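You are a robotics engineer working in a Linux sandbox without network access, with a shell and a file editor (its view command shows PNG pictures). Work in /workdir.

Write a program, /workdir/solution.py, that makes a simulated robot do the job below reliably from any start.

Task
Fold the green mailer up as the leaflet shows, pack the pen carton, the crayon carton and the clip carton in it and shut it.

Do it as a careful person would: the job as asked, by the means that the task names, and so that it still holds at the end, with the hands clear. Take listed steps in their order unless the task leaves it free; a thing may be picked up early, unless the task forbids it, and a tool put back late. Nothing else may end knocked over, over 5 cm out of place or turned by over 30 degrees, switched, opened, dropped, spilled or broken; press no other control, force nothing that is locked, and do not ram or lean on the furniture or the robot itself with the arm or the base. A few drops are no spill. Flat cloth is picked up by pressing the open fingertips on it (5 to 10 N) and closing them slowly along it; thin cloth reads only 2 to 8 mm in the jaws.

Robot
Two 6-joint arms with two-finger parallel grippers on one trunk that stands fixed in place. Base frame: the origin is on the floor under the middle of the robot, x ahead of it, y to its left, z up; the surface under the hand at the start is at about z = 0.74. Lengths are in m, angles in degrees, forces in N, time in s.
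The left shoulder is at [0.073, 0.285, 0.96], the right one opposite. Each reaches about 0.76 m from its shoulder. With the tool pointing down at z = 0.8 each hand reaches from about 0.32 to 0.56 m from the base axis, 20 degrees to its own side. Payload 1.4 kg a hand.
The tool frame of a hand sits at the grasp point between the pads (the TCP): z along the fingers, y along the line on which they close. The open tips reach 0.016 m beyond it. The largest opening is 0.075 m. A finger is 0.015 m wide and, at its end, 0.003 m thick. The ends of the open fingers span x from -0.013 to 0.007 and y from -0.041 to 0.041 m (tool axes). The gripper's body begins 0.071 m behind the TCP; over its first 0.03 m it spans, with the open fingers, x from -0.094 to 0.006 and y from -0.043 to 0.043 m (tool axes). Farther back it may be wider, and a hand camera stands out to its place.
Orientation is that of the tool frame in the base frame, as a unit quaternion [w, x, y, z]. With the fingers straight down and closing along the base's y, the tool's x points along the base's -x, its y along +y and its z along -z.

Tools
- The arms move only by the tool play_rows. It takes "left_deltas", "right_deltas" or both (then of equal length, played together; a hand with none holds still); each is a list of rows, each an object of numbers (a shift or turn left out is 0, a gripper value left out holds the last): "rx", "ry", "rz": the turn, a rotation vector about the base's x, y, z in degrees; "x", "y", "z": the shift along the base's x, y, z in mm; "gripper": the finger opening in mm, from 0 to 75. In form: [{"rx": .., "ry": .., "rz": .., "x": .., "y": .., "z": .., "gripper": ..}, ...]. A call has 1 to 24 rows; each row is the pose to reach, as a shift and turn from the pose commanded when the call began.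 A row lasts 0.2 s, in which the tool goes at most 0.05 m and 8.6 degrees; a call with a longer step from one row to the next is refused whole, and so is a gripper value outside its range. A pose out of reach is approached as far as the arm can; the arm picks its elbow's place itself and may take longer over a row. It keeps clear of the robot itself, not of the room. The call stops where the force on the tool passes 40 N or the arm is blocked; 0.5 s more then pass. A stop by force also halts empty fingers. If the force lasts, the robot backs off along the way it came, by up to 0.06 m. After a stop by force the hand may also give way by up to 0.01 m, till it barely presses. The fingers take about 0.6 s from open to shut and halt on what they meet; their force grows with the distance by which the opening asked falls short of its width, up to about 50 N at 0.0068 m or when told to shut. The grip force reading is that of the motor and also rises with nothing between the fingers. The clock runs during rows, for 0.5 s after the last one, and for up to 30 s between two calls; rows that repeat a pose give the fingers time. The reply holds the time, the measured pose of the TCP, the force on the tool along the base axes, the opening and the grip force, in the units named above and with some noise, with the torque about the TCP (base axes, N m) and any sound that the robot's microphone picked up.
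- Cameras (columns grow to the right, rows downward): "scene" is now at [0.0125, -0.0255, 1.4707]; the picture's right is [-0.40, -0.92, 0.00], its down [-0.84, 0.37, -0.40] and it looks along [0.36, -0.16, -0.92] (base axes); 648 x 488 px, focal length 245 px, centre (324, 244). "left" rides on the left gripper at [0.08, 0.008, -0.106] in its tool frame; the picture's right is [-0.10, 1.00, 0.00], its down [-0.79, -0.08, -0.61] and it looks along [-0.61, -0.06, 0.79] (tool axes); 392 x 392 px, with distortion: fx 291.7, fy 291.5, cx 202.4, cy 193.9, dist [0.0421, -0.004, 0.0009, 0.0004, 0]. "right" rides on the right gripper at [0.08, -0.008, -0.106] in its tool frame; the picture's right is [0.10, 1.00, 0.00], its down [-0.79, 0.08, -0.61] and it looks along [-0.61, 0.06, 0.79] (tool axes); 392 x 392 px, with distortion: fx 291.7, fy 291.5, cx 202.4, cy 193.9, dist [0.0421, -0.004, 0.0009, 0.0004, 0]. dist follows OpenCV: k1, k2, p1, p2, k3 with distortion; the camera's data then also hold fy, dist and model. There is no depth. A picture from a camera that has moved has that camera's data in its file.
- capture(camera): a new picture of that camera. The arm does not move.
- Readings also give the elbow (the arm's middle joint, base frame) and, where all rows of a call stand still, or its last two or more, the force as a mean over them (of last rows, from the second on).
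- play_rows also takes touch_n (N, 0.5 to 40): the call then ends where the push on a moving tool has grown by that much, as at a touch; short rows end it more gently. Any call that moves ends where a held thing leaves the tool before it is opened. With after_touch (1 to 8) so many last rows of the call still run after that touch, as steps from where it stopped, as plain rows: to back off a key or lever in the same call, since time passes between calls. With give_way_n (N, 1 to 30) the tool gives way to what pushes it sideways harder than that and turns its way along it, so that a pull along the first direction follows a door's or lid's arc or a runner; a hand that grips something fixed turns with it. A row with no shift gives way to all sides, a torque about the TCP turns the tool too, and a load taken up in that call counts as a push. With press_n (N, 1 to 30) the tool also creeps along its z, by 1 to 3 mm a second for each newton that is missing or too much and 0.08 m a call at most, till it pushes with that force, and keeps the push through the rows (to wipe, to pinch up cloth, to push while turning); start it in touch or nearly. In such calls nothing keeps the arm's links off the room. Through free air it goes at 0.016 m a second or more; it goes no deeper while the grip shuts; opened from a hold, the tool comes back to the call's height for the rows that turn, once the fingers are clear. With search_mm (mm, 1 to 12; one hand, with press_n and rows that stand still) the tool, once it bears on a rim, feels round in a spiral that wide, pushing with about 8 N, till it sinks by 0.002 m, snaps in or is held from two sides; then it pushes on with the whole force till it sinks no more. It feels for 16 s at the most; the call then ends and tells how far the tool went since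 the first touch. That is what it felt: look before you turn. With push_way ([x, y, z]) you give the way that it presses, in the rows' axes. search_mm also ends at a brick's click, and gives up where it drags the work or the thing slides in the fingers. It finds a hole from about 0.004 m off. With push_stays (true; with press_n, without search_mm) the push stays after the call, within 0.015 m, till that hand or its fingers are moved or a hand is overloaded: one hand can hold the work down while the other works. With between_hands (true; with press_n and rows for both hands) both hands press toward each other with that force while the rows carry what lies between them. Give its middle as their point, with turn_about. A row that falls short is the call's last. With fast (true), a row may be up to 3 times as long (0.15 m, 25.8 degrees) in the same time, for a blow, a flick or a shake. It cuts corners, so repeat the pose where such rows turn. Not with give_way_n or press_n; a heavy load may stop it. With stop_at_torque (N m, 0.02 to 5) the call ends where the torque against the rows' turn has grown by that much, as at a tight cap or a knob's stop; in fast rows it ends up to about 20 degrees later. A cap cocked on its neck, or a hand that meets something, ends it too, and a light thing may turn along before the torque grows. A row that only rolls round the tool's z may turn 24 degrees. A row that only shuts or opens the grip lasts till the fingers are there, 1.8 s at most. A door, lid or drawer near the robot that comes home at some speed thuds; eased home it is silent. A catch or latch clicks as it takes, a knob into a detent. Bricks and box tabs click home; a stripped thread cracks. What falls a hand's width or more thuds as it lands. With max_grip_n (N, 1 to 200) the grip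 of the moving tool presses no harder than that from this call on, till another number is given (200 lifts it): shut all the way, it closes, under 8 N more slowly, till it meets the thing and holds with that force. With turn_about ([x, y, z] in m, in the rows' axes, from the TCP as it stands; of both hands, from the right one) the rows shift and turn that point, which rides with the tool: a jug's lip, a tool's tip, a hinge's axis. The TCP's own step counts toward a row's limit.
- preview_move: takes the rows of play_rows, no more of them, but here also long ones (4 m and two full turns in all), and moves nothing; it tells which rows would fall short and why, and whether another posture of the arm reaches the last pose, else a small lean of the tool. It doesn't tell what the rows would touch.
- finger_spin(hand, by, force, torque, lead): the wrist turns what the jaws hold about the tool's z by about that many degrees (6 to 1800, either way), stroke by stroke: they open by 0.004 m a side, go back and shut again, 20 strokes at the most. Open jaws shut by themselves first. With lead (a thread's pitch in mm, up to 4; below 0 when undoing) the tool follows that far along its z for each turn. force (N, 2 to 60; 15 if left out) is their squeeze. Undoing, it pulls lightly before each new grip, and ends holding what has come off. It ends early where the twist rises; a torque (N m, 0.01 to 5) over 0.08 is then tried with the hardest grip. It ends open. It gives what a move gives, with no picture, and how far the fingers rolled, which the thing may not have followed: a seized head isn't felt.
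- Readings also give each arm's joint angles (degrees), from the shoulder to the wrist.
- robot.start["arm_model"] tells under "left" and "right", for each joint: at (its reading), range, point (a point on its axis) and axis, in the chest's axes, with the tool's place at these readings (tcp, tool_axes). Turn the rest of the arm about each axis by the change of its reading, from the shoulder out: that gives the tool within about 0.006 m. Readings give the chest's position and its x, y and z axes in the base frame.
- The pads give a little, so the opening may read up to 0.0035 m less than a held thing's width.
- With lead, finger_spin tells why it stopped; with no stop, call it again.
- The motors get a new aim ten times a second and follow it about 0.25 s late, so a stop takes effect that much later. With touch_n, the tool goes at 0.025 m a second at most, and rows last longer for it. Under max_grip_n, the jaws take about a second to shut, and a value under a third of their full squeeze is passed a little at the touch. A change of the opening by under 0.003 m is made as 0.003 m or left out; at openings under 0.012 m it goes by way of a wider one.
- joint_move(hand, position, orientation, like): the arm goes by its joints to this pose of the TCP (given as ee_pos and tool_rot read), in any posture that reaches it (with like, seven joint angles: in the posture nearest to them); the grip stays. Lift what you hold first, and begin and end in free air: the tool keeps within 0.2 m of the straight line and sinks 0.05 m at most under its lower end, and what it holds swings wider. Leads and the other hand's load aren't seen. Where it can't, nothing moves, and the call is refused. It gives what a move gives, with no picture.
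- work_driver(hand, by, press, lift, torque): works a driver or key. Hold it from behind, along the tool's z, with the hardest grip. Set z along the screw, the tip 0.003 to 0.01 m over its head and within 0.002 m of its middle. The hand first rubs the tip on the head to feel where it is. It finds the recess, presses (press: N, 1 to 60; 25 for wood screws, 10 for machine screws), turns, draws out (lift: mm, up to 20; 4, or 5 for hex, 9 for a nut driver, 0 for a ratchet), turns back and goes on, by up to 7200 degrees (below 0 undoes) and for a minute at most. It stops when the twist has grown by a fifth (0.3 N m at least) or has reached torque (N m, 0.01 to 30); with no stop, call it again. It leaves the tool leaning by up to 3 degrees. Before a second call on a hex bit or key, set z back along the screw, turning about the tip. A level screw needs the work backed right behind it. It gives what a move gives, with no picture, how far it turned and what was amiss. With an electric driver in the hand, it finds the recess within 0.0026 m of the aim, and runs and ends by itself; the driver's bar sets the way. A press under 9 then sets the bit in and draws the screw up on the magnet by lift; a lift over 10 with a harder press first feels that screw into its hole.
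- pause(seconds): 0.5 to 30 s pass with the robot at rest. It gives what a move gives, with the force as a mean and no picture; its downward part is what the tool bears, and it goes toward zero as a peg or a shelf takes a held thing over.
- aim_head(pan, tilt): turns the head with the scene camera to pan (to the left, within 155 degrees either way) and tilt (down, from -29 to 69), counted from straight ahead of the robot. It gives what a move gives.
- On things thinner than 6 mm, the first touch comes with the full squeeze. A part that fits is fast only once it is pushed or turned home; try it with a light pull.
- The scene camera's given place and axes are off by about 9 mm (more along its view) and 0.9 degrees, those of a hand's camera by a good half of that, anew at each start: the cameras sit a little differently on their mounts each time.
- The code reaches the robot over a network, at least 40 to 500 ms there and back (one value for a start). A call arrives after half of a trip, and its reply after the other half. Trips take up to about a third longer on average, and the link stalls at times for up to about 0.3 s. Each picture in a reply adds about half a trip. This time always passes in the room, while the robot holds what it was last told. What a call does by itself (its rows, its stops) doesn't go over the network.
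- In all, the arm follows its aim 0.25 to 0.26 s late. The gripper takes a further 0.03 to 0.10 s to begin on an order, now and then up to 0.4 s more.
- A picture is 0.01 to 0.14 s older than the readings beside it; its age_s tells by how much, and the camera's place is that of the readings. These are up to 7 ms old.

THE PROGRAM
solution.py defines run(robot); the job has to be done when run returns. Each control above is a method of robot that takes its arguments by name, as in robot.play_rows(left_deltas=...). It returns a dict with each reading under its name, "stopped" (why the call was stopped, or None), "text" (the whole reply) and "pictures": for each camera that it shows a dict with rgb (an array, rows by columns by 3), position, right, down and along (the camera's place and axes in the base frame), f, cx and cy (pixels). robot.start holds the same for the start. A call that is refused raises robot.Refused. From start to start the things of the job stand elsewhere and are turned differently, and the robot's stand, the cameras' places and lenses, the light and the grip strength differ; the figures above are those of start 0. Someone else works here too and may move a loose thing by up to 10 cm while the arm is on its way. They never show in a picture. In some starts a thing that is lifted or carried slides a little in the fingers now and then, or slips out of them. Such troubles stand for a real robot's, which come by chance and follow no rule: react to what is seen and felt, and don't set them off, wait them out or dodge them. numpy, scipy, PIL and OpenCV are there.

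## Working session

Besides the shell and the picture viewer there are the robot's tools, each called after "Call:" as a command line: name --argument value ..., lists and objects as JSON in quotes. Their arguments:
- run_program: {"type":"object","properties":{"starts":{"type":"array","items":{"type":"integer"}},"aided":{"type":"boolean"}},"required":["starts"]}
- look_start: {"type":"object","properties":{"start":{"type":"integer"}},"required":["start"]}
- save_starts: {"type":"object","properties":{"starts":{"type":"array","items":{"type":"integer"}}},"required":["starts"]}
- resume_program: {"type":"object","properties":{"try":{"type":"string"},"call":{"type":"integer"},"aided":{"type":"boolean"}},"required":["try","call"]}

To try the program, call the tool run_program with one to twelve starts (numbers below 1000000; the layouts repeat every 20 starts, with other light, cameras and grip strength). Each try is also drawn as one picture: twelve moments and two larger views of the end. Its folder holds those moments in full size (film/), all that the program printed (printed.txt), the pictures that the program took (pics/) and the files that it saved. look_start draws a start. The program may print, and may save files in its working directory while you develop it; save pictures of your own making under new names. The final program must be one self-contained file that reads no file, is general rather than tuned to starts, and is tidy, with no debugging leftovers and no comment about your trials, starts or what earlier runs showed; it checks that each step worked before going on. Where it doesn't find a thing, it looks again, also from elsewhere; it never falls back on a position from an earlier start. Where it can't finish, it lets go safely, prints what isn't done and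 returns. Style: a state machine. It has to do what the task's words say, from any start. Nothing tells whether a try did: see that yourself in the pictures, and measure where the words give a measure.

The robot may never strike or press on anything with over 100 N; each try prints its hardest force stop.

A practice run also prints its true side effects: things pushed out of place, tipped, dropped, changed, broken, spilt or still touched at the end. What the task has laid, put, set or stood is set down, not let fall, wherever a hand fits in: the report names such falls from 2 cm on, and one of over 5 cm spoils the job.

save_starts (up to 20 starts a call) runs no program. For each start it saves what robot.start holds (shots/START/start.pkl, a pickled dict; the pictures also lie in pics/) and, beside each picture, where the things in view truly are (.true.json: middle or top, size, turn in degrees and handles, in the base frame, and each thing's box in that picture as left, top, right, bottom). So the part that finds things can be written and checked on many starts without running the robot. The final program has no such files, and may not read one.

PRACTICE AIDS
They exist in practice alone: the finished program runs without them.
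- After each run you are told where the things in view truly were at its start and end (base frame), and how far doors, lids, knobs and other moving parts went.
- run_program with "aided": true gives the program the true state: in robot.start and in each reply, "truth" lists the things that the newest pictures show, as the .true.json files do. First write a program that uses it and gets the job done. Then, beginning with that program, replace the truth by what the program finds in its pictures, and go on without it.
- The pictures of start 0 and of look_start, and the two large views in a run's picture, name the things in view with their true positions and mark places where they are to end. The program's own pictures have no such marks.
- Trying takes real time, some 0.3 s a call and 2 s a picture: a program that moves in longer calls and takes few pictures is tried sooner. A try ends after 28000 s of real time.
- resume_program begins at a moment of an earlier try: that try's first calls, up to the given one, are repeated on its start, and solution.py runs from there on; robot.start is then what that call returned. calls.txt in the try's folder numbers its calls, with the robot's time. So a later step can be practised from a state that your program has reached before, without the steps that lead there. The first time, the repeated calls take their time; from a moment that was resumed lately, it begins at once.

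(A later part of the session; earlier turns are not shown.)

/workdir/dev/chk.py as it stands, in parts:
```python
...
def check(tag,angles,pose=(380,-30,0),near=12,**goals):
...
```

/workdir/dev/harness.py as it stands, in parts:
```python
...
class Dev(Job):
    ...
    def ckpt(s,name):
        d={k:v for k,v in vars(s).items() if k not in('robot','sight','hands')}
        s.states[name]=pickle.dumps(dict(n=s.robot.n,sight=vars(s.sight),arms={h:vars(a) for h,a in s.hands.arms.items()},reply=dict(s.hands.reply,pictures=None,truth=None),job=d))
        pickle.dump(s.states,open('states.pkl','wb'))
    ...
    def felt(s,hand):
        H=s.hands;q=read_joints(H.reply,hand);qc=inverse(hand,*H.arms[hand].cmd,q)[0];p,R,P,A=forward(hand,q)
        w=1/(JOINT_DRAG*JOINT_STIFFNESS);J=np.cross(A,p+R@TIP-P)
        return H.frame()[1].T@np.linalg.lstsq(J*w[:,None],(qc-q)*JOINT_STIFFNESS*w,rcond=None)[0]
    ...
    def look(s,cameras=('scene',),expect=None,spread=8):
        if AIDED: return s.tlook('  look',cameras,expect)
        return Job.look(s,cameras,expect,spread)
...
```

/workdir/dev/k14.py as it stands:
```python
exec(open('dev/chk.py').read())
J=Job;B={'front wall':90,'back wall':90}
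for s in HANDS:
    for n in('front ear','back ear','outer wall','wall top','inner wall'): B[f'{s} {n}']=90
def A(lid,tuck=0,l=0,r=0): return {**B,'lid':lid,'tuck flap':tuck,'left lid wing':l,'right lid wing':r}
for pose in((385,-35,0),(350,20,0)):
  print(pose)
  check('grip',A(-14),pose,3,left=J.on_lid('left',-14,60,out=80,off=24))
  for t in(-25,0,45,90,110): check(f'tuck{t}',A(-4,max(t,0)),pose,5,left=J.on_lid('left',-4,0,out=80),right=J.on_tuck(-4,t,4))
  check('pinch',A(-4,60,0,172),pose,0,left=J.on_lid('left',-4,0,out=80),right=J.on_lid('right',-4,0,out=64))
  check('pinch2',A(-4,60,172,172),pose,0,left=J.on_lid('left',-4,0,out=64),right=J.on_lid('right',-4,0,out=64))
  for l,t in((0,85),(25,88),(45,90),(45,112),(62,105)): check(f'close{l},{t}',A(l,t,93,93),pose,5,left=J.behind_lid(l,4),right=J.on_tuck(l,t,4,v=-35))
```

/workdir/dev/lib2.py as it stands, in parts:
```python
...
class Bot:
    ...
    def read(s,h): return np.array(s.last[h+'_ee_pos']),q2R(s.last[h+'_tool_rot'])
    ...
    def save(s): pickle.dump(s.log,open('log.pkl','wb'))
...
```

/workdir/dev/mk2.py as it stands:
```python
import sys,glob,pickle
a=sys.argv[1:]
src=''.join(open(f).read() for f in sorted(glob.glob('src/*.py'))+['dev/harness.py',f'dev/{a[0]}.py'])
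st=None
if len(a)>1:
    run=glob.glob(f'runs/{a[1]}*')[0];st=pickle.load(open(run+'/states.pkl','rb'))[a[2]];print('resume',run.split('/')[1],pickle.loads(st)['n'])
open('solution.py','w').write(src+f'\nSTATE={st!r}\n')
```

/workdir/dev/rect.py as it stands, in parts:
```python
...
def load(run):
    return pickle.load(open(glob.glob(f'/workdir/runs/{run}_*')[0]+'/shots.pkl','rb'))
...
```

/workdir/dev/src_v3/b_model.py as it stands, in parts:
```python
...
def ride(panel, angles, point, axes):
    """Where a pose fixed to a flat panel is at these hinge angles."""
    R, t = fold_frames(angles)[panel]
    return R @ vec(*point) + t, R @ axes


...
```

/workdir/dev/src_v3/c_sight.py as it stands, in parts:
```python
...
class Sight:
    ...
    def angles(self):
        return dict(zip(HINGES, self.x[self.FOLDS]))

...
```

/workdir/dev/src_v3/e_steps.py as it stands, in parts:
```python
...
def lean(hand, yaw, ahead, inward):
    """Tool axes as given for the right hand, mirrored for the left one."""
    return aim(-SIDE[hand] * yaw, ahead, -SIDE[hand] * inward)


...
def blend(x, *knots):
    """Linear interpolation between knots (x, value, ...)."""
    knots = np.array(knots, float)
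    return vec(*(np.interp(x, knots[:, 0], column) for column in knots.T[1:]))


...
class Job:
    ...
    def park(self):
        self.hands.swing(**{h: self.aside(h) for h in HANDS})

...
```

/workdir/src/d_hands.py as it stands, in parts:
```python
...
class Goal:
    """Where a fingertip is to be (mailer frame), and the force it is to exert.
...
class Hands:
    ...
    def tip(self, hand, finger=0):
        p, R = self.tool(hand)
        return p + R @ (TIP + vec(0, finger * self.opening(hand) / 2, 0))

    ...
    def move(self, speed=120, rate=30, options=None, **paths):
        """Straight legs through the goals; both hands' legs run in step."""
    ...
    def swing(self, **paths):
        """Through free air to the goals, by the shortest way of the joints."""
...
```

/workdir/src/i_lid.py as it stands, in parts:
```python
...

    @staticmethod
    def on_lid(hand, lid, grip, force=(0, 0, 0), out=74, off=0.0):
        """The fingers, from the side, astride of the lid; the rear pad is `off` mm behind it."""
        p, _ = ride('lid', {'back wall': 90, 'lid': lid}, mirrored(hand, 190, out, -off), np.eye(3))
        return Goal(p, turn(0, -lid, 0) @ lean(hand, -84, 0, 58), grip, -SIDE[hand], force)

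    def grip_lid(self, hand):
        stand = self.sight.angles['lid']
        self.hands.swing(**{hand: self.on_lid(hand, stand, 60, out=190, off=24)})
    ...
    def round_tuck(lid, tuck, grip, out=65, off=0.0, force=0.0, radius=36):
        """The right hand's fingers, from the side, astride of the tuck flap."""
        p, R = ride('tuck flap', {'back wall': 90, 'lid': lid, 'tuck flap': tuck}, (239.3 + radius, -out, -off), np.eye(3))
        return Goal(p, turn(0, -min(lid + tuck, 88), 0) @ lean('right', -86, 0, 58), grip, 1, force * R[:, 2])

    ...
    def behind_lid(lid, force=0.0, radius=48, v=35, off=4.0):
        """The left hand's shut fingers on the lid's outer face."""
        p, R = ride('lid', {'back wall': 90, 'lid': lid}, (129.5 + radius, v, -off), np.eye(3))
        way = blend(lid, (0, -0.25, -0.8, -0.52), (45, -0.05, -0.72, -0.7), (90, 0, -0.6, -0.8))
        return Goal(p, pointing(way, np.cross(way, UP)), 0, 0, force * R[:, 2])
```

```bash
cd /workdir && python3 - <<'EOF'
s=open('src/i_lid.py').read()
a=s.index("    @staticmethod\n    def on_tuck(");b=s.index("    @staticmethod\n    def round_tuck(")
s=s[:a]+'''    @staticmethod
    def on_tuck(lid, tuck, force=0.0, radius=52, off=0.0):
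        """The right hand's fingertips on the tuck flap's outer face, their slanted edges toward it."""
        p, R = ride('tuck flap', {'back wall': 90, 'lid': lid, 'tuck flap': tuck}, (239.3 + radius, -8, -off), np.eye(3))
        p[2] = max(p[2], 84)
        return Goal(p, lean('right', 0, blend(lid + tuck, (70, 10), (135, 28))[0], 0), 46, 0, force * R[:, 2])

'''+s[b:]
open('src/i_lid.py','w').write(s)
EOF
cat > dev/k16.py <<'EOF'
exec(open('dev/k14.py').read().split('for pose')[0])
for pose in((347,-37,-3),(385,-35,0)):
  print(pose)
  for l,t in((6,66),(21,92),(27,113),(43,113),(60,113)): check(f'close{l},{t}',A(l,t,93,93),pose,5,left=J.behind_lid(l,4,75,20),right=J.on_tuck(l,t,5))
EOF
python3 dev/k16.py
```

```text
(347, -37, -3)
close6,66: [l f+1>lid:2 f-1>lid:1 tip+1>lid:0 tip-1>lid:0] [r tip+1>tf:0 tip-1>tf:0] gap 39/23 (root-corner)
close21,92: [l f+1>lid:2 f-1>lid:3 tip+1>lid:0 tip-1>lid:0] [r tip+1>tf:0 tip-1>tf:0] gap 15/9 (root-corner)
close27,113: [l f+1>lid:2 f-1>lid:4 tip+1>lid:0 tip-1>lid:0] [r tip+1>tf:0 tip-1>tf:0] gap 4/0 (root-corner)
close43,113: [l f+1>lid:4 tip+1>lid:0 tip-1>lid:0] [r f+1>tf:0 f-1>tf:0 tip+1>tf:0 tip-1>tf:0] gap -5/-12 (root-corner)
close60,113: [l tip+1>lid:0 tip-1>lid:1] [r robot40 f+1>lid:0 f+1>tf:0 f-1>lid:0 f-1>tf:0 tip+1>tf:0 tip-1>tf:0] gap -4/-10 (root-corner)
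(385, -35, 0)
close6,66: [l f+1>lid:2 f-1>lid:1 tip+1>lid:0 tip-1>lid:0] [r tip+1>tf:0 tip-1>tf:0] gap 39/21 (root-corner)
close21,92: [l f+1>lid:2 f-1>lid:3 tip+1>lid:0 tip-1>lid:0] [r tip+1>tf:0 tip-1>tf:0] gap 15/8 (root-corner)
close27,113: [l f+1>lid:2 f-1>lid:4 tip+1>lid:0 tip-1>lid:0] [r tip+1>tf:0 tip-1>tf:0] gap 4/0 (root-corner)
close43,113: [l f+1>lid:4 tip+1>lid:0 tip-1>lid:0] [r f+1>tf:0 f-1>tf:0 tip+1>tf:0 tip-1>tf:0] gap -5/-11 (root-corner)
close60,113: [l tip+1>lid:0 tip-1>lid:1] [r f+1>lid:0 f+1>tf:0 f-1>lid:0 f-1>tf:0 tip+1>tf:0 tip-1>tf:0] gap -4/-10 (tip-tip)
```

```bash
cd /workdir && sed -i "s/(239.3 + radius, -8, -off)/(239.3 + radius, -22, -off)/; s/(70, 10), (135, 28))\[0\], 0), 46/(70, 12), (135, 30), (170, 34))[0], 5), 50/" src/i_lid.py && sed -i 's/behind_lid(l,4,75,20)/behind_lid(l,4,68,36)/' dev/k16.py && python3 dev/k16.py | head -6
cat > dev/w10.py <<'EOF'
def job(j):
    j.verbose=True;H=j.hands
    j.look(('scene','left','right'),{'lid':6})
    lid=j.sight.angles['lid'];tuck=j.sight.angles['tuck flap']
    B=lambda l,f=0,v=36,off=4:j.behind_lid(l,f,68,v,off)
    T=j.on_tuck
    H.swing(left=B(lid,v=170,off=30),right=T(lid,tuck,off=60))
    H.move(left=B(lid,off=20),right=T(lid,tuck,off=15),speed=80)
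    H.move(left=B(lid,off=10),right=T(lid,tuck),speed=40)
    d=np.zeros(3)
    for lid,tuck,fl,fr in ((lid+7,78,0,1.4),(20,92,0,2.8),(24,104,0,3.6),(28,110,1,4),(36,112,2.5,4.4),(44,112,3,4.6),(52,112,3.2,4.6),(60,112,3.4,4.6),(68,112,3.4,4)):
        g=T(min(lid,56),tuck,fr);want=g.tip.copy();g.tip+=d
        H.move(left=B(lid,fl,off=4 if fl else 12),right=g,speed=60)
        j.look(expect={'lid':lid,'tuck flap':tuck})
        print('    r',H.tip('right'),want,j.felt('right'),'L',H.tip('left'),B(lid).tip,j.felt('left'))
        d=np.clip(d+0.5*(want-H.tip('right'))*(1,0,0),-15,15)
    j.ckpt('tucked')
    g=T(56,112);g.tip+=(-25,0,5);H.move(right=g,speed=40);g.tip+=(-10,-60,60);H.move(right=g);j.look()
    for lid in(80,92): H.move(left=B(lid,5),speed=50);j.look()
    j.ckpt('shut')
    H.move(left=B(90,off=30),speed=30);j.park();j.look(('scene','left','right'))
EOF
python3 dev/mk2.py w10 092 ready; sed -i 's/^    def tlook(s,tag,cams=(.scene.,),kw=None):/&/' dev/harness.py
```

```text
(347, -37, -3)
close6,66: [l f+1>lid:2 f-1>lid:1 tip+1>lid:0 tip-1>lid:0] [r tip+1>tf:0 tip-1>tf:0] gap 71/58 (root-corner)
close21,92: [l f+1>lid:2 f-1>lid:3 tip+1>lid:0 tip-1>lid:0] [r tip+1>tf:2 tip-1>tf:0] gap 51/48 (root-corner)
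close27,113: [l f+1>lid:2 f-1>lid:4 tip+1>lid:0 tip-1>lid:0] [r tip+1>tf:0 tip-1>tf:0] gap 43/35 (tip-tip)
close43,113: [l f+1>lid:4 tip+1>lid:0 tip-1>lid:0] [r f+1>tf:4 f-1>tf:1 tip+1>tf:0 tip-1>tf:0] gap 33/31 (root-corner)
close60,113: [l tip+1>lid:0 tip-1>lid:1] [r robot26 f+1>lid:0 f+1>tf:0 f-1>lid:0 f-1>tf:0 tip+1>tf:0 tip-1>fw:5 tip-1>tf:0] gap 25/22 (root-corner)
resume 092_start8 405
```

Call:
resume_program --try "092_start8" --call 405 --aided true

```text
start 8: the program ran to its end; ended at 608 s after 36 calls; force stops 0; side effects: none; picture: runs/094_start8/film.png
truly, at the start (base frame, m): green mailer middle [0.373, -0.047, 0.741], turned -86.0 degrees; pen carton middle [0.566, 0.187, 0.748], turned -64.0 degrees; green mailer inside top [0.377, -0.047, 0.743], turned -86.0 degrees; crayon carton middle [0.404, 0.281, 0.748], turned -97.0 degrees; clip carton middle [0.422, -0.38, 0.749], turned -116.0 degrees; green mailer right front ear middle [0.291, -0.179, 0.741], turned to -0.0 degrees (shut 90.0, open 0.0); green mailer front wall middle [0.28, -0.054, 0.741], turned to 0.0 degrees (shut 90.0, open 0.0); green mailer right outer wall middle [0.383, -0.187, 0.741], turned to -0.0 degrees (shut 90.0, open 0.0); green mailer right wall top middle [0.386, -0.226, 0.741], turned to 0.0 degrees (shut 90.0, open 0.0); green mailer right inner wall middle [0.389, -0.265, 0.741], turned to 0.0 degrees (shut 90.0, open 0.0); green mailer right back ear middle [0.473, -0.165, 0.741], turned to 0.0 degrees (shut 90.0, open 0.0); green mailer back wall middle [0.466, -0.04, 0.741], turned to -0.0 degrees (shut 90.0, open 0.0); green mailer left front ear middle [0.272, 0.071, 0.741], turned to -0.0 degrees (shut 90.0, open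 0.0); green mailer left outer wall middle [0.363, 0.093, 0.741], turned to -0.0 degrees (shut 90.0, open 0.0); green mailer right lid wing middle [0.565, -0.152, 0.741], turned to 0.0 degrees (shut 90.0, open 0.0); green mailer left back ear middle [0.455, 0.085, 0.741], turned to 0.0 degrees (shut 90.0, open 0.0)
truly, at the end (base frame, m): green mailer middle [0.365, -0.008, 0.741], turned -71.0 degrees; pen carton middle [0.574, 0.1, 0.748], turned -52.0 degrees; crayon carton middle [0.403, 0.281, 0.748], turned -96.0 degrees; clip carton middle [0.422, -0.38, 0.749], turned -116.0 degrees; green mailer left wall top middle [0.331, 0.086, 0.815], turned to 86.6 degrees (shut 90.0, open 0.0); green mailer right wall top middle [0.398, -0.103, 0.815], turned to 88.3 degrees (shut 90.0, open 0.0); green mailer left outer wall middle [0.33, 0.089, 0.778], turned to 89.6 degrees (shut 90.0, open 0.0); green mailer left inner wall middle [0.333, 0.082, 0.779], turned to 92.8 degrees (shut 90.0, open 0.0); green mailer right outer wall middle [0.399, -0.106, 0.778], turned to 89.6 degrees (shut 90.0, open 0.0); green mailer right inner wall middle [0.397, -0.099, 0.779], turned to 91.1 degrees (shut 90.0, open 0.0); green mailer right lid wing middle [0.397, -0.094, 0.785], turned to 91.1 degrees (shut 90.0, open 0.0); green mailer lid middle [0.365, -0.008, 0.812], turned to 91.4 degrees (shut 90.0, open 0.0); green mailer front wall middle [0.311, -0.027, 0.778], turned to 89.3 degrees (shut 90.0, open 0.0); green mailer tuck flap middle [0.314, -0.026, 0.777], turned to 88.3 degrees (shut 90.0, open 0.0); green mailer back wall middle [0.417, 0.01, 0.778], turned to 91.0 degrees (shut 90.0, open 0.0); sealed card mailer middle [0.601, -0.463, 0.744], turned -94.0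 degrees
truly, parts that move: green mailer right front ear turns from 90 (shut) to 0 (open) degrees: -0 at the start, -0 to 89.9 on the way, 89.9 at the end; green mailer front wall turns from 90 (shut) to 0 (open) degrees: 0 at the start, 0 to 89.6 on the way, 89.3 at the end; green mailer right outer wall turns from 90 (shut) to 0 (open) degrees: -0 at the start, -0 to 89.6 on the way, 89.6 at the end; green mailer right wall top turns from 90 (shut) to 0 (open) degrees: 0 at the start, 0 to 88.4 on the way, 88.3 at the end; green mailer right inner wall turns from 90 (shut) to 0 (open) degrees: 0 at the start, 0 to 91.1 on the way, 91.1 at the end; green mailer right back ear turns from 90 (shut) to 0 (open) degrees: 0 at the start, 0 to 0 on the way, 0 at the end; green mailer back wall turns from 90 (shut) to 0 (open) degrees: -0 at the start, -0 to 91.1 on the way, 91 at the end; green mailer left front ear turns from 90 (shut) to 0 (open) degrees: -0 at the start, -0 to 89.7 on the way, 89.6 at the end
st [340.  -26.6  -2.7] 0.82 lbe~82 rfe~85 rbe~90 row~91
    r [-21.8 -20.2 150.6] [-30.1 -22.  144. ] [ 1.1  0.8 -4.1] L [ 40.2  36.6 138.3] [ 33.9  36.  138.9] [-0.1 -0.5 -0.6]
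  look bw=91 fw=90 lfe=90 liw=93 llw=94 low=90 lwt=87 lid=25 rfe=90 rlw=91 rwt=88 tf=116 @347,-37,-5 | est [339.8 -27.   -2.5] 0.81 lbe~80 rbe~90 row~92 riw~91
    r [-26.  -19.9 140.2] [-31.  -22.  133.8] [ 0.5  0.  -1.4] L [ 30.9  35.9 135.4] [ 29.4  36.  137.1] [-1.  -0.8 -1.4]
  look bw=91 fw=90 lfe=90 liw=93 llw=94 low=90 lwt=87 lid=33 rfe=90 riw=91 rlw=91 rwt=88 tf=115 @346,-36,-2 | est [339.3 -26.    0.3] 0.84 lbe~81 rbe~90 row~92
    r [-35.1 -19.4 128.5] [-36.9 -22.  120. ] [ 2.3  0.4 -2.7] L [ 21.2  33.6 131.1] [ 21.   36.  132.7] [-1.6 -0.7 -2.1]
  look bw=91 fw=90 lfe=90 liw=93 llw=94 low=90 lwt=87 lid=41 rfe=90 riw=91 rlw=91 rwt=88 tf=115 @347,-35,0 | est [339.8 -24.6   2.2] 0.85 lbe~82 rbe~90 row~92
    r [-43.5 -21.9 112.3] [-42.3 -22.  106.6] [ 1.9  0.2 -0.7] L [ 13.2  34.  126.8] [ 13.2  36.  127.2] [-2.1 -0.3 -2.4]
  look bw=91 fw=90 lfe=90 liw=93 llw=94 low=90 lwt=87 lid=50 rfe=90 riw=91 rlw=91 rwt=88 tf=115 @349,-35,2 | est [341.6 -23.6   3.7] 0.75 lbe~83 rbe~90 row~92
    r [-49.5 -21.8  95.9] [-45.8 -22.   92.5] [ 2.4  0.  -1.2] L [  4.6  34.3 119.7] [  6.3  36.  120.7] [-2.  -0.2 -3.2]
  look bw=91 fw=90 lfe=90 liw=93 llw=94 low=90 lwt=87 lid=62 rfe=90 riw=91 rlw=91 rwt=88 tf=107 @360,-31,9 | est [352.1 -18.7  10.9] 0.6 lbe~87 rbe~90 row~90
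    r [-58.2 -18.   90.4] [-46.8 -22.   85.3] [ 3.6  0.2 -3.6] L [ -7.5  32.6 110.4] [  0.4  36.  113.3] [-1.7  0.8 -2.6]
  look bw=91 fw=90 lfe=90 liw=93 llw=94 low=90 lwt=87 lid=70 rfe=90 riw=91 rlw=91 rwt=88 tf=104 @373,-21,19 | est [365.1  -8.5  20.8] 0.62 lbe~87 rbe~90 row~90
    r [-61.2 -20.1  87. ] [-46.8 -22.   85.3] [ 2.9  0.1 -1.4] L [-13.   33.2 101.6] [ -4.5  36.  105.1] [-1.6 -0.3 -2.7]
  look bw=91 fw=90 lfe=90 liw=93 llw=94 low=90 lwt=87 lid=70 rfe=90 riw=91 rlw=91 rwt=88 tf=104 @373,-21,19 | est [364.4  -8.3  21.1] 0.67 lbe~87 rbe~90 row~92
  look bw=91 fw=90 lfe=90 liw=93 llw=94 low=90 lwt=87 lid=86 rfe=90 riw=91 rlw=91 rwt=88 tf=94 @365,-12,20 | est [357.7  -2.2  21.4] 0.79 lbe~87 rbe~86 row~92
  look bw=91 fw=89 lfe=90 liw=93 llw=94 low=90 lwt=87 lid=91 rfe=90 rlw=91 rwt=88 tf=88 @365,-9,20 | est [356.9   1.   21.5] 0.83 lbe~87 rbe~84 row~92 riw~91
  look bw=91 fw=89 lfe=90 liw=93 llw=94 low=90 lwt=87 lid=91 rfe=90 riw=91 rlw=91 row=90 rwt=88 tf=88 @365,-8,19 | est [354.9   4.3  21.4] 0.8 lbe~86 rbe~81
```

```bash
cd /workdir && cat > dev/p.sh <<'EOF'
#!/bin/sh
# print a run's output without the angles of the finished box
d=$(ls -d runs/${1:-*}* | sort | tail -1)
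sed -E 's/ (bw|fw|lbe|lfe|rbe|rfe|liw|riw|low|row|lwt|rwt)[=~](8[0-9]|9[0-3])//g' $d/printed.txt
EOF
chmod +x dev/p.sh; dev/p.sh
```

```text
  look llw=94 rlw=91 tf=66 @347,-37,-5 | est [339.9 -25.1  -2.8] 0.8 lid~6
  look llw=94 lid=12 rlw=91 tf=82 @347,-37,-5 | est [340.1 -24.9  -2.8] 0.79
    r [-19.5 -22.3 180.7] [-20.7 -22.  181.7] [-0.   0.1 -1.4] L [ 51.4  36.1 141. ] [ 46.3  36.  142. ] [ 0.  -0.4 -0.4]
  look llw=94 lid=17 rlw=91 tf=98 @347,-37,-5 | est [340.1 -26.1  -2.6] 0.77
    r [-24.4 -20.7 161. ] [-29.8 -22.  159.6] [ 0.4  0.3 -2.7] L [ 44.7  36.9 140.6] [ 38.4  36.  140.3] [ 0.3 -1.  -0.8]
  look llw=94 lid=19 rlw=91 tf=111 @347,-37,-5 | est [340.  -26.6  -2.7] 0.82
    r [-21.8 -20.2 150.6] [-30.1 -22.  144. ] [ 1.1  0.8 -4.1] L [ 40.2  36.6 138.3] [ 33.9  36.  138.9] [-0.1 -0.5 -0.6]
  look llw=94 lid=25 rlw=91 tf=116 @347,-37,-5 | est [339.8 -27.   -2.5] 0.81
    r [-26.  -19.9 140.2] [-31.  -22.  133.8] [ 0.5  0.  -1.4] L [ 30.9  35.9 135.4] [ 29.4  36.  137.1] [-1.  -0.8 -1.4]
  look llw=94 lid=33 rlw=91 tf=115 @346,-36,-2 | est [339.3 -26.    0.3] 0.84
    r [-35.1 -19.4 128.5] [-36.9 -22.  120. ] [ 2.3  0.4 -2.7] L [ 21.2  33.6 131.1] [ 21.   36.  132.7] [-1.6 -0.7 -2.1]
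  look llw=94 lid=41 rlw=91 tf=115 @347,-35,0 | est [339.8 -24.6   2.2] 0.85
    r [-43.5 -21.9 112.3] [-42.3 -22.  106.6] [ 1.9  0.2 -0.7] L [ 13.2  34.  126.8] [ 13.2  36.  127.2] [-2.1 -0.3 -2.4]
  look llw=94 lid=50 rlw=91 tf=115 @349,-35,2 | est [341.6 -23.6   3.7] 0.75
    r [-49.5 -21.8  95.9] [-45.8 -22.   92.5] [ 2.4  0.  -1.2] L [  4.6  34.3 119.7] [  6.3  36.  120.7] [-2.  -0.2 -3.2]
  look llw=94 lid=62 rlw=91 tf=107 @360,-31,9 | est [352.1 -18.7  10.9] 0.6
    r [-58.2 -18.   90.4] [-46.8 -22.   85.3] [ 3.6  0.2 -3.6] L [ -7.5  32.6 110.4] [  0.4  36.  113.3] [-1.7  0.8 -2.6]
  look llw=94 lid=70 rlw=91 tf=104 @373,-21,19 | est [365.1  -8.5  20.8] 0.62
    r [-61.2 -20.1  87. ] [-46.8 -22.   85.3] [ 2.9  0.1 -1.4] L [-13.   33.2 101.6] [ -4.5  36.  105.1] [-1.6 -0.3 -2.7]
  look llw=94 lid=70 rlw=91 tf=104 @373,-21,19 | est [364.4  -8.3  21.1] 0.67
  look llw=94 lid=86 rlw=91 tf=94 @365,-12,20 | est [357.7  -2.2  21.4] 0.79
  look llw=94 lid=91 rlw=91 tf=88 @365,-9,20 | est [356.9   1.   21.5] 0.83
  look llw=94 lid=91 rlw=91 tf=88 @365,-8,19 | est [354.9   4.3  21.4] 0.8
```

View /workdir/runs/094_start8/film.png

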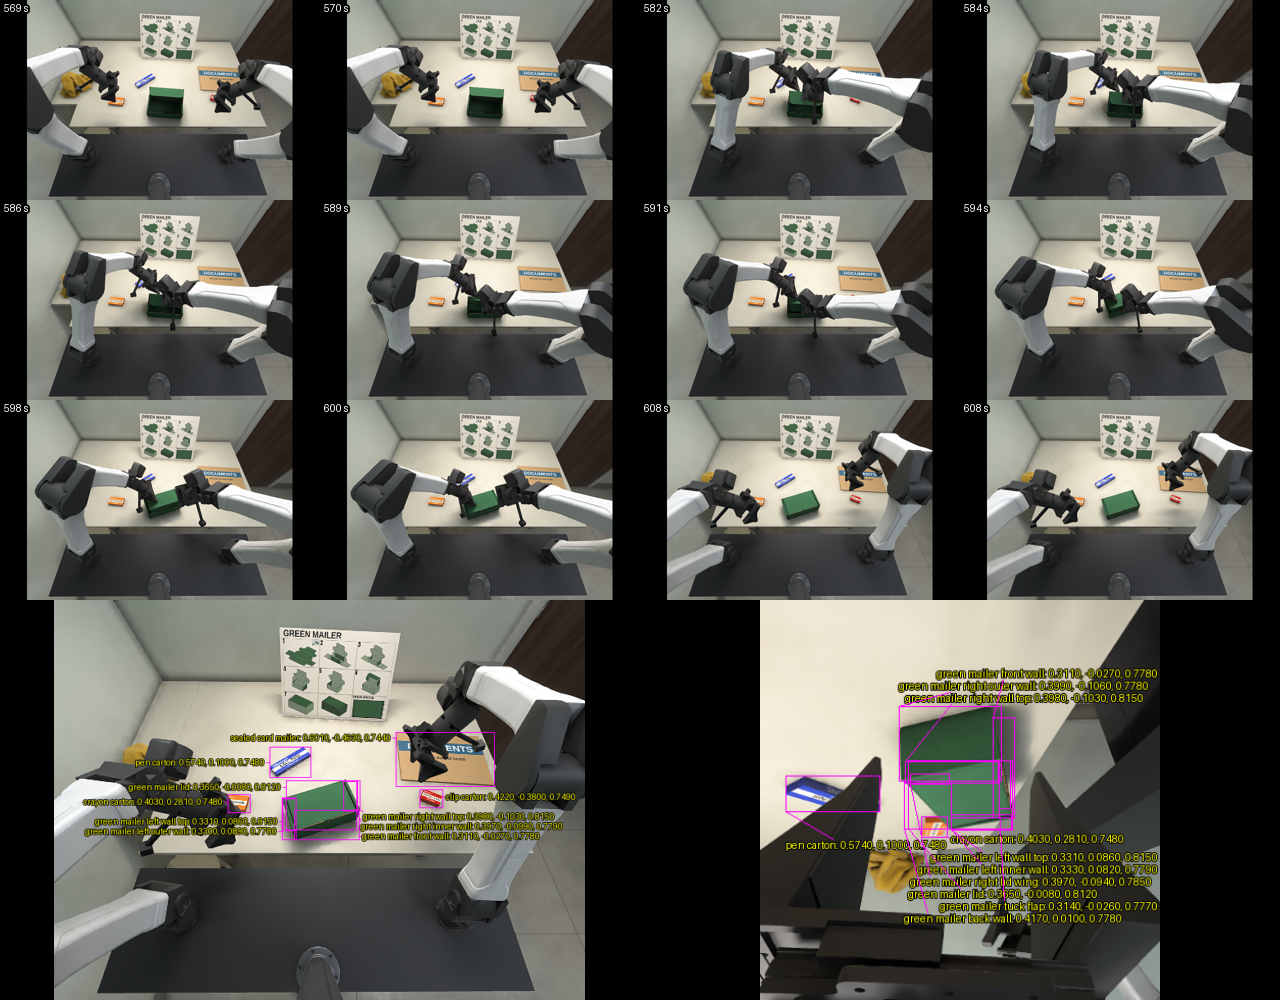

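```bash
cd /workdir
cp -r src dev/src_v4; cat dev/z1.py dev/w5.py dev/w6.py dev/w7.py dev/w8.py; cat shots/8/pics/*scene*.true.json | python3 -c "
import json,sys
d=json.load(sys.stdin)
for t in d if isinstance(d,list) else d['things']:
    if 'carton' in t['name'] or 'green' not in t['name']: print(t)"
```

```text
def job(j):
    j.drag((355,-35,0));j.park();j.look();j.ckpt('drag')
    j.free_wing();j.ckpt('wing')
    j.scoop();j.unhold('left');j.ckpt('under')
    j.crease_front();j.ckpt('creased')
    j.lift_back();j.ckpt('lifted')
    j.bend_back();j.ckpt('back')
def job(j):
    j.flatten_front();j.look(('scene','right'),{'front wall':84,'right front ear':-25,'left front ear':-25});j.ckpt('flat')
def job(j):
    j.verbose=True
    j.fold_ear('right','front');j.leave_front();j.look();j.ckpt('rf')
    j.fold_ear('left','front');j.leave_corner('left','front');j.look();j.ckpt('lf')
    j.grip_back();j.leave_corner('right','front',91);j.look();j.ckpt('gb')
    j.fold_ear('right','back');j.leave_back();j.look();j.ckpt('rb')
    j.fold_ear('left','back');j.leave_corner('right','back');j.look(('scene','right'));j.ckpt('ears')
def job(j):
    j.verbose=True;H=j.hands
    j.carry('left',j.on_corner('left','back',76,0),(372,-35,0))
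    g=j.on_corner('left','back',76,0,-10*UP);H.move(left=g);j.look()
    j.raise_side('right',g,252);H.move(left=j.on_corner('left','back',85,0,-10*UP));j.look();j.ckpt('up')
    j.fold_side('right');j.look(('scene','right'));j.ckpt('right')
def job(j):
    j.verbose=True;H=j.hands
    j.latch('right');j.look()
    j.leave_corner('left','back',85);j.look();j.ckpt('latched')
    g=j.on_rim('right',0,24,32,0,8)
    j.carry('right',g,(385,-35,0));j.look()
    j.raise_side('left',g,105);j.look();j.ckpt('up2')
    j.fold_side('left');j.ckpt('left');j.latch('left');j.look();j.ckpt('sides')
{'name': 'pen carton', 'centre': [0.566, 0.187, 0.748], 'size': [0.15, 0.045, 0.016], 'yaw': -64.0, 'tilt': 0, 'foot_top_z': [0.74, 0.756], 'box': [230, 194, 284, 225]}
{'name': 'crayon carton', 'centre': [0.404, 0.281, 0.748], 'size': [0.095, 0.052, 0.016], 'yaw': -97.0, 'tilt': 0, 'foot_top_z': [0.74, 0.756], 'box': [196, 246, 237, 269]}
{'name': 'clip carton', 'centre': [0.422, -0.38, 0.749], 'size': [0.062, 0.04, 0.018], 'yaw': -116.0, 'tilt': 0, 'foot_top_z': [0.74, 0.758], 'box': [444, 239, 471, 262]}
```

```bash
cd /workdir && cat dev/base.py; python3 - <<'EOF'
import json,glob
for s in range(20):
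    T={}
    for f in glob.glob(f'shots/{s}/pics/*.true.json'):
        d=json.load(open(f))
        for t in d if isinstance(d,list) else d['things']: T[t['name']]=t
    o=f'{s:2d}'
    for n in('green mailer','pen carton','crayon carton','clip carton','sealed card mailer'):
        t=T.get(n);o+=f" | {n[:4]} {t['centre'][0]*1000:4.0f} {t['centre'][1]*1000:4.0f} {t['yaw']+90:4.0f}" if t else ' |'+' '*20
    o+=' '+' '.join(f"{n[:6]}({t['centre'][0]*1000:.0f},{t['centre'][1]*1000:.0f})" for n,t in T.items() if 'carton' not in n and 'mailer' not in n)
    print(o)
print([ (n,t['size']) for n,t in T.items() if 'green' not in n])
EOF
```

```text
import glob,pickle
exec(''.join(open(f).read() for f in sorted(glob.glob('/workdir/src/*.py'))))
np.set_printoptions(precision=1,suppress=True,linewidth=170)
def ik(hand,tip,R,pose=(350,-30),q=None):
    q,m,_=inverse(hand,vec(*pose,740)+tip-R@TIP,R,np.radians([20,35,85,60,90,0]) if q is None else q)
    P=forward(hand,q)[2]
    return q,f'q={np.degrees(q).round()} miss={m:.0f} J4at={P[3].round()} J5at={P[4].round()}'
def frame(z,x):
    z=unit(vec(*z));x=vec(*x);x=unit(x-z*(x@z));return np.c_[x,np.cross(z,x),z]
 0 | gree  251 -135   12 | pen   467  143  -36 | cray  331  182   12 | clip  324 -485    0 |                     
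 1 | gree  280 -107    1 | pen   502  190   17 | cray  330  230  -19 | clip  299 -440    1 |                     
 2 | gree  311   58    9 | pen   519  326  -26 | cray  381  364    1 | clip  380 -290    3 |                     
 3 | gree  359    6    3 | pen   600  289   19 | cray  398  340   10 | clip  422 -344   18 |                     
 4 | gree  368   64    5 | pen   607  337   25 | cray  433  381  -10 | clip  434 -288   17 |                     
 5 | gree  351  -99   -1 | pen   555  154  -26 | cray  366  229   -3 | clip  360 -447    6 |                     
 6 | gree  314  -77  -19 | pen   561  159  -26 | cray  385  240    0 | clip  375 -431    2 |                     
 7 | gree  343  -58    2 | pen   587  240  -22 | cray  410  269  -10 | clip  397 -392   11 |                     
 8 | gree  373  -47    4 | pen   566  187   26 | cray  404  281   -7 | clip  422 -380  -26 |                     
 9 | gree  443 -155   -6 | pen   658  149    9 | cray  446  180  -19 | clip  455 -490    0 |                     yellow(578,479)
10 | gree  284  -33    2 | pen   463  249  -29 | cray  335  290    0 | clip  304 -386    3 |                     
11 | gree  285  -30   -2 | pen   497  201  -26 | cray  335  290    0 | clip  306 -395   12 |                     
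12 | gree  339  -76   -8 | pen   523  197   -7 | cray  385  240    0 | clip  381 -432    5 |                     
13 | gree  344   10    0 | pen   496  235  -11 | cray  382  333   -7 | clip  391 -336   29 |                     
14 | gree  297  -86  -16 | pen   503  195  -31 | cray  379  233   -9 | clip  370 -437   -1 |                     
15 | gree  338  -34    7 | pen   500  227  -25 | cray  373  290   -4 | clip  347 -385    3 |                     
16 | gree  273   12  -18 | pen   460  256   16 | cray  335  340    0 | clip  322 -337   -6 |                     
17 | gree  393  -78    0 | pen   544  161  -11 | cray  435  240    0 | clip  405 -431   30 |                     
18 | gree  390  -95   -6 | pen   600  179   38 | cray  480  226    1 | clip  448 -433    8 |                     yellow(578,529)
19 | gree  271  -72   -6 | pen   460  132  -26 | cray  335  240    0 | clip  324 -437    0 |                     
[('pen carton', [0.15, 0.045, 0.016]), ('crayon carton', [0.095, 0.052, 0.016]), ('clip carton', [0.062, 0.04, 0.018])]
```

```bash
cd /workdir && python3 - <<'EOF'
import json,glob
from PIL import Image
W=Image.new('RGB',(1800,900))
k=0
for s in (0,3,5,8,9,13,16,18,19,2):
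    f=glob.glob(f'shots/{s}/pics/*scene.png')[0];im=Image.open(f).convert('RGB')
    d=json.load(open(f.replace('.png','.true.json')));d=d if isinstance(d,list) else d['things']
    for j,n in enumerate(('pen carton','crayon carton','clip carton')):
        for t in d:
            if t['name']==n:
                b=t['box'];cx,cy=(b[0]+b[2])//2,(b[1]+b[3])//2
                W.paste(im.crop((cx-36,cy-36,cx+36,cy+36)).resize((180,180),Image.LANCZOS),(k*180,j*180))
    k+=1
k=0
for f in sorted(glob.glob('runs/020_*/pics/*left.png'))[1:4]+sorted(glob.glob('runs/020_*/pics/*right.png'))[1:3]:
    W.paste(Image.open(f).convert('RGB').resize((360,360)),(k*360,540));k+=1
W.save('v/a.png')
EOF
```

```text
Traceback (most recent call last):
  File "<stdin>", line 11, in <module>
KeyError: 'box'
```

View /workdir/v/a.png

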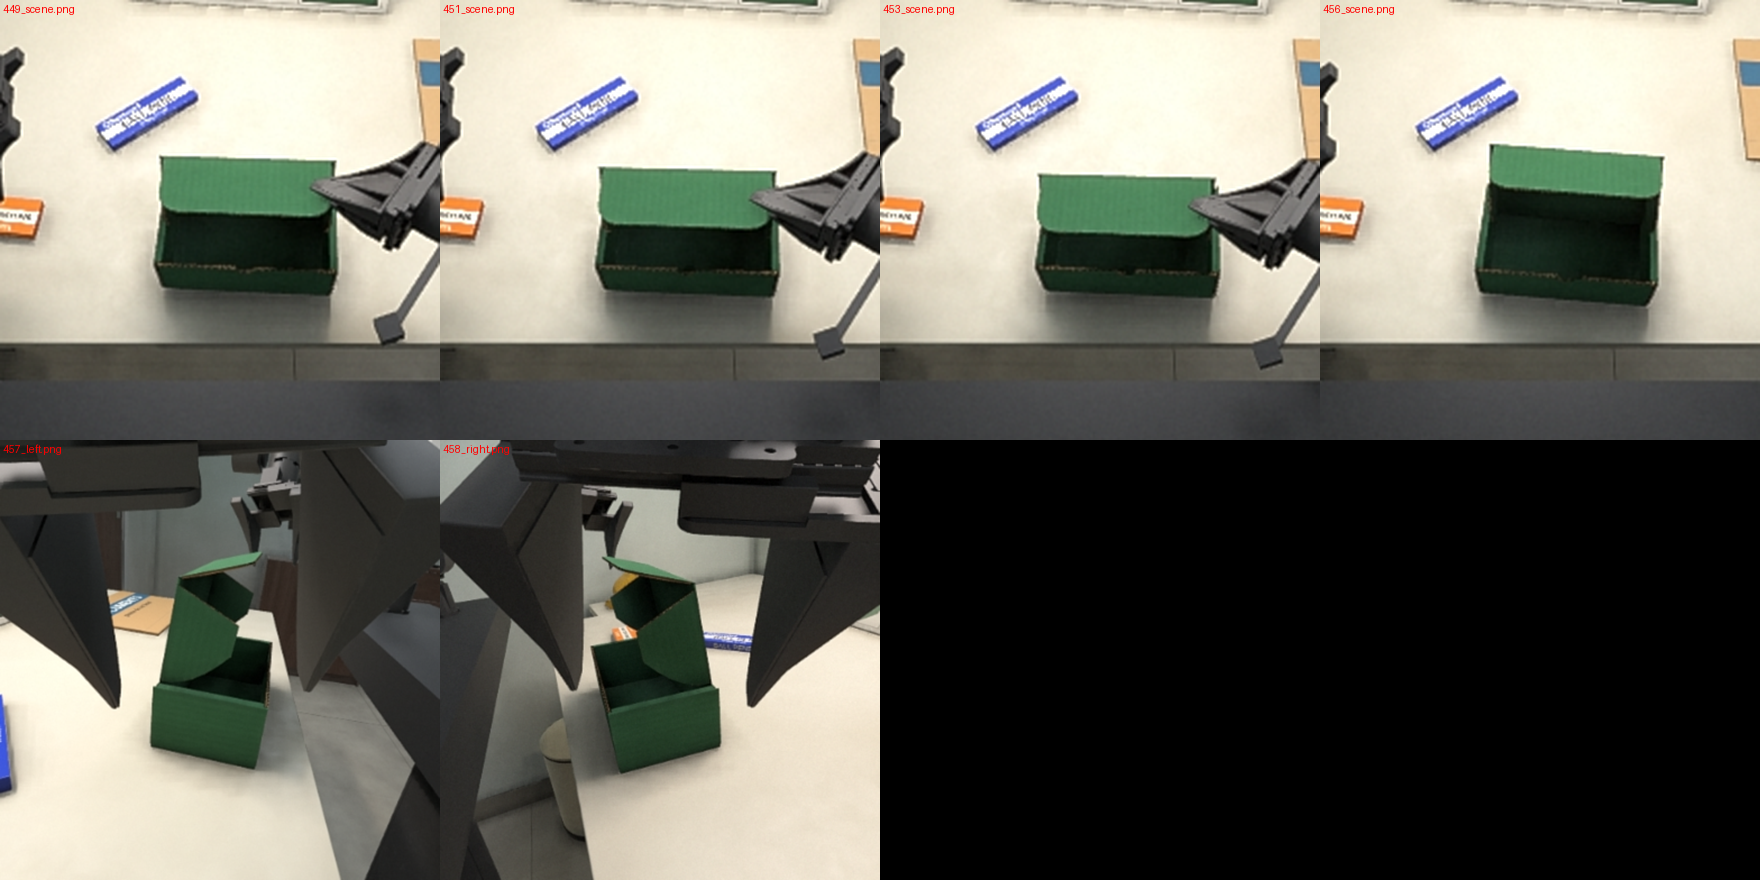

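```bash
cd /workdir && python3 - <<'EOF'
import json,glob
from PIL import Image
W=Image.new('RGB',(1500,750))
k=0
for s in (0,3,5,8,9,13,16,18,19,2):
    f=glob.glob(f'shots/{s}/pics/*scene.png')[0];im=Image.open(f).convert('RGB')
    d=json.load(open(f.replace('.png','.true.json')));d=d if isinstance(d,list) else d['things']
    for j,n in enumerate(('pen carton','crayon carton','clip carton')):
        for t in d:
            if t['name']==n and 'box' in t:
                b=t['box'];cx,cy=(b[0]+b[2])//2,(b[1]+b[3])//2
                W.paste(im.crop((cx-36,cy-36,cx+36,cy+36)).resize((150,150),Image.LANCZOS),(k*150,j*150))
    k+=1
k=0
for f in sorted(glob.glob('runs/020_*/pics/*left.png'))[1:4]+sorted(glob.glob('runs/020_*/pics/*right.png'))[1:3]:
    W.paste(Image.open(f).convert('RGB').resize((300,300)),(k*300,450));k+=1
W.save('v/a.png')
EOF
```

```text
(no output)
```

View /workdir/v/a.png

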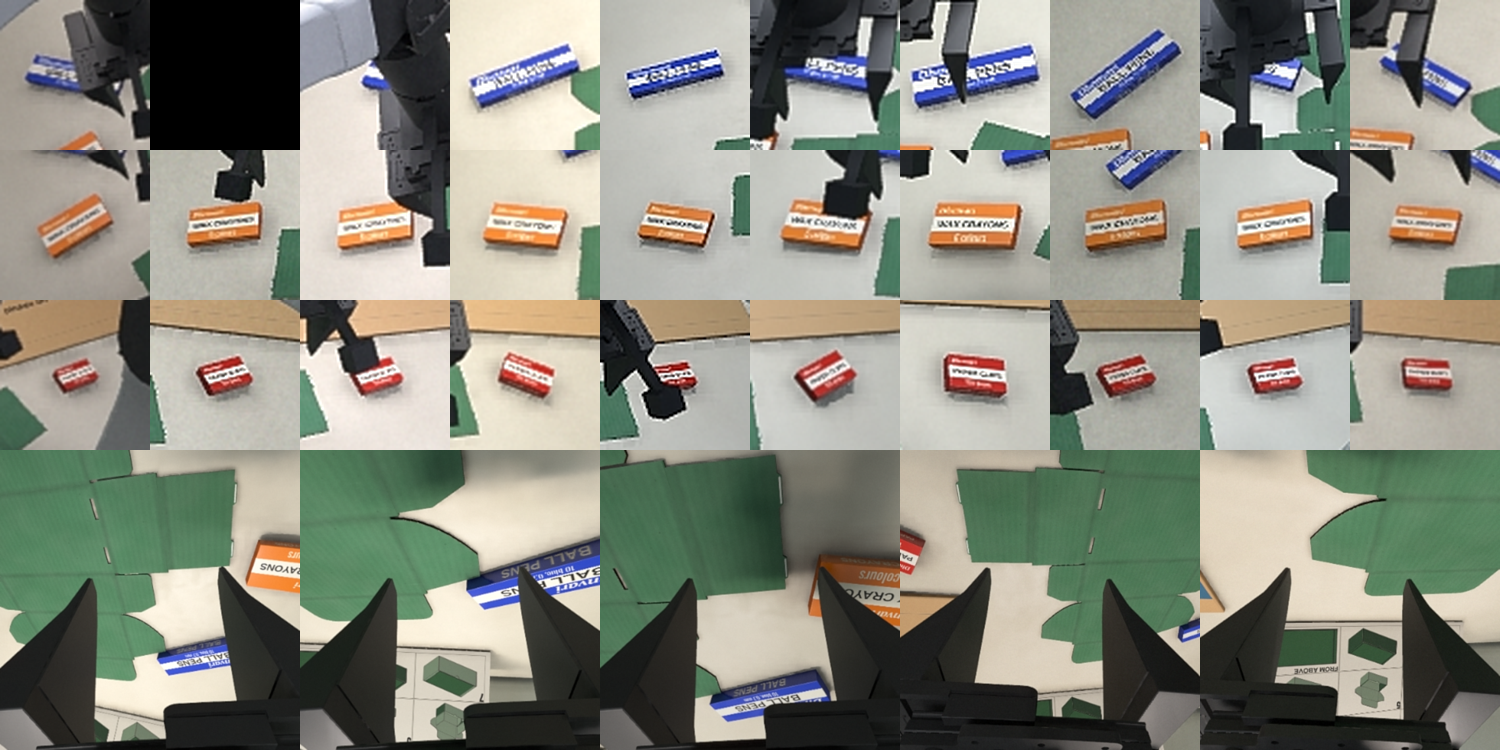

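```bash
cd /workdir && ls runs/076*/pics/*.png | xargs -n1 basename | tr '\n' ' '; dev/p.sh 076 | cut -c1-200 | tail -22;  python3 dev/show.py 076 -3: 600
```

```text
214_scene.png 218_scene.png 220_scene.png 223_scene.png 224_right.png 226_scene.png 230_scene.png 232_scene.png 235_scene.png 236_left.png 240_scene.png 244_scene.png 245_left.png 248_scene.png 249_left.png 253_scene.png 258_scene.png 260_scene.png 263_scene.png 264_right.png 266_scene.png 270_scene.png 272_scene.png 275_scene.png 276_left.png 280_scene.png 281_right.png in bw=68 lfe=-34 @384,-39,-2 | r [ -34.9 -101.3   54.3] F [ 0.7  2.9 -2.3] g58
round bw=68 lfe=-34 rfe=160 @384,-39,-2 | r [-50.8 -74.   51.4] F [-0.6  3.3 -3.4] g58
pinched bw=68 lfe=-34 rfe=172 @383,-40,-2 | r [-59.3 -76.5  53.3] F [-0.1 -0.2 -9.2] g6
  look bw=68 lfe=-34 rfe=172 @383,-40,-2 | est [375.7 -28.1   0. ] 0.9 lid~-13 tf~-4 rlw~21
in bw=68 lfe=94 rfe=172 @383,-41,-2 | l [-28.2 100.9  56.2] F [ 0.6 -3.9 -2.3] g58
round bw=68 lfe=153 rfe=172 @383,-41,-2 | l [-50.6  69.5  51.1] F [-0.9 -0.6 -1.4] g58
pinched bw=68 lfe=172 rfe=172 @383,-42,-2 | l [-64.5  76.9  51.2] F [-0.1  1.2 -6.4] g6
  look lfe=97 rfe=172 @383,-41,-1 | est [375.4 -29.1   0.6] 0.95 bw~69 lid~-15 tf~-5 rlw~21
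astride bw=68 lfe=97 lid=-13 rfe=172 @382,-41,-1 | l [103.8  85.5  53.5] F [-0.  -1.6 -1.2] g60
gripped lbe=-4 lfe=97 lid=-12 rfe=172 @385,-43,-2 | l [62.1 83.7 46.1] F [ 0.  -0.1 -4.8] g3
  look lfe=97 rfe=104 @382,-41,-4 | est [375.4 -28.4  -2. ] 0.96 lid~-11 tf~-4 rlw~20
in lbe=2 lfe=97 rfe=103 rlw=20 @377,-38,-7 | r [  31.8 -106.5   52.3] F [ 0.3  4.5 -0.4] g58
round lfe=97 lid=-12 rbe=162 rfe=103 rlw=20 @381,-40,-5 | r [ 47.  -76.8  52.1] F [ 2.6  3.3 -0.7] g58
pinched lfe=97 lid=-17 rbe=172 rfe=103 rlw=17 @382,-41,-4 | r [ 58.4 -78.   50.8] F [ 0.4 -1.7 -4.6] g6
  look lid=-18 rbe=172 rfe=103 rlw=16 @385,-42,-4 | est [377.6 -29.5  -2.6] 0.99 tf~-2 lfe~97
in lbe=65 lfe=97 lid=-15 rbe=172 rfe=103 rlw=17 @379,-46,-1 | l [ 34.2 107.7  51.8] F [ 0.2 -4.8 -0.9] g58
round lbe=142 lfe=97 lid=-15 rbe=172 rfe=103 rlw=16 @386,-52,-4 | l [51.1 82.7 50.4] F [ 1.5 -4.9 -0.9] g58
pinched lbe=172 lfe=96 llw=2 lid=-16 rbe=172 rfe=103 rlw=16 @388,-51,-4 | l [60.9 79.9 50.5] F [ 1.3  0.  -4. ] g4
  look lbe=172 lfe=96 llw=2 rbe=104 rfe=103 rlw=16 @387,-51,-5 | est [380.3 -38.1  -2.9] 0.9 lid~-14 tf~-3
runs/076_start8 3
```

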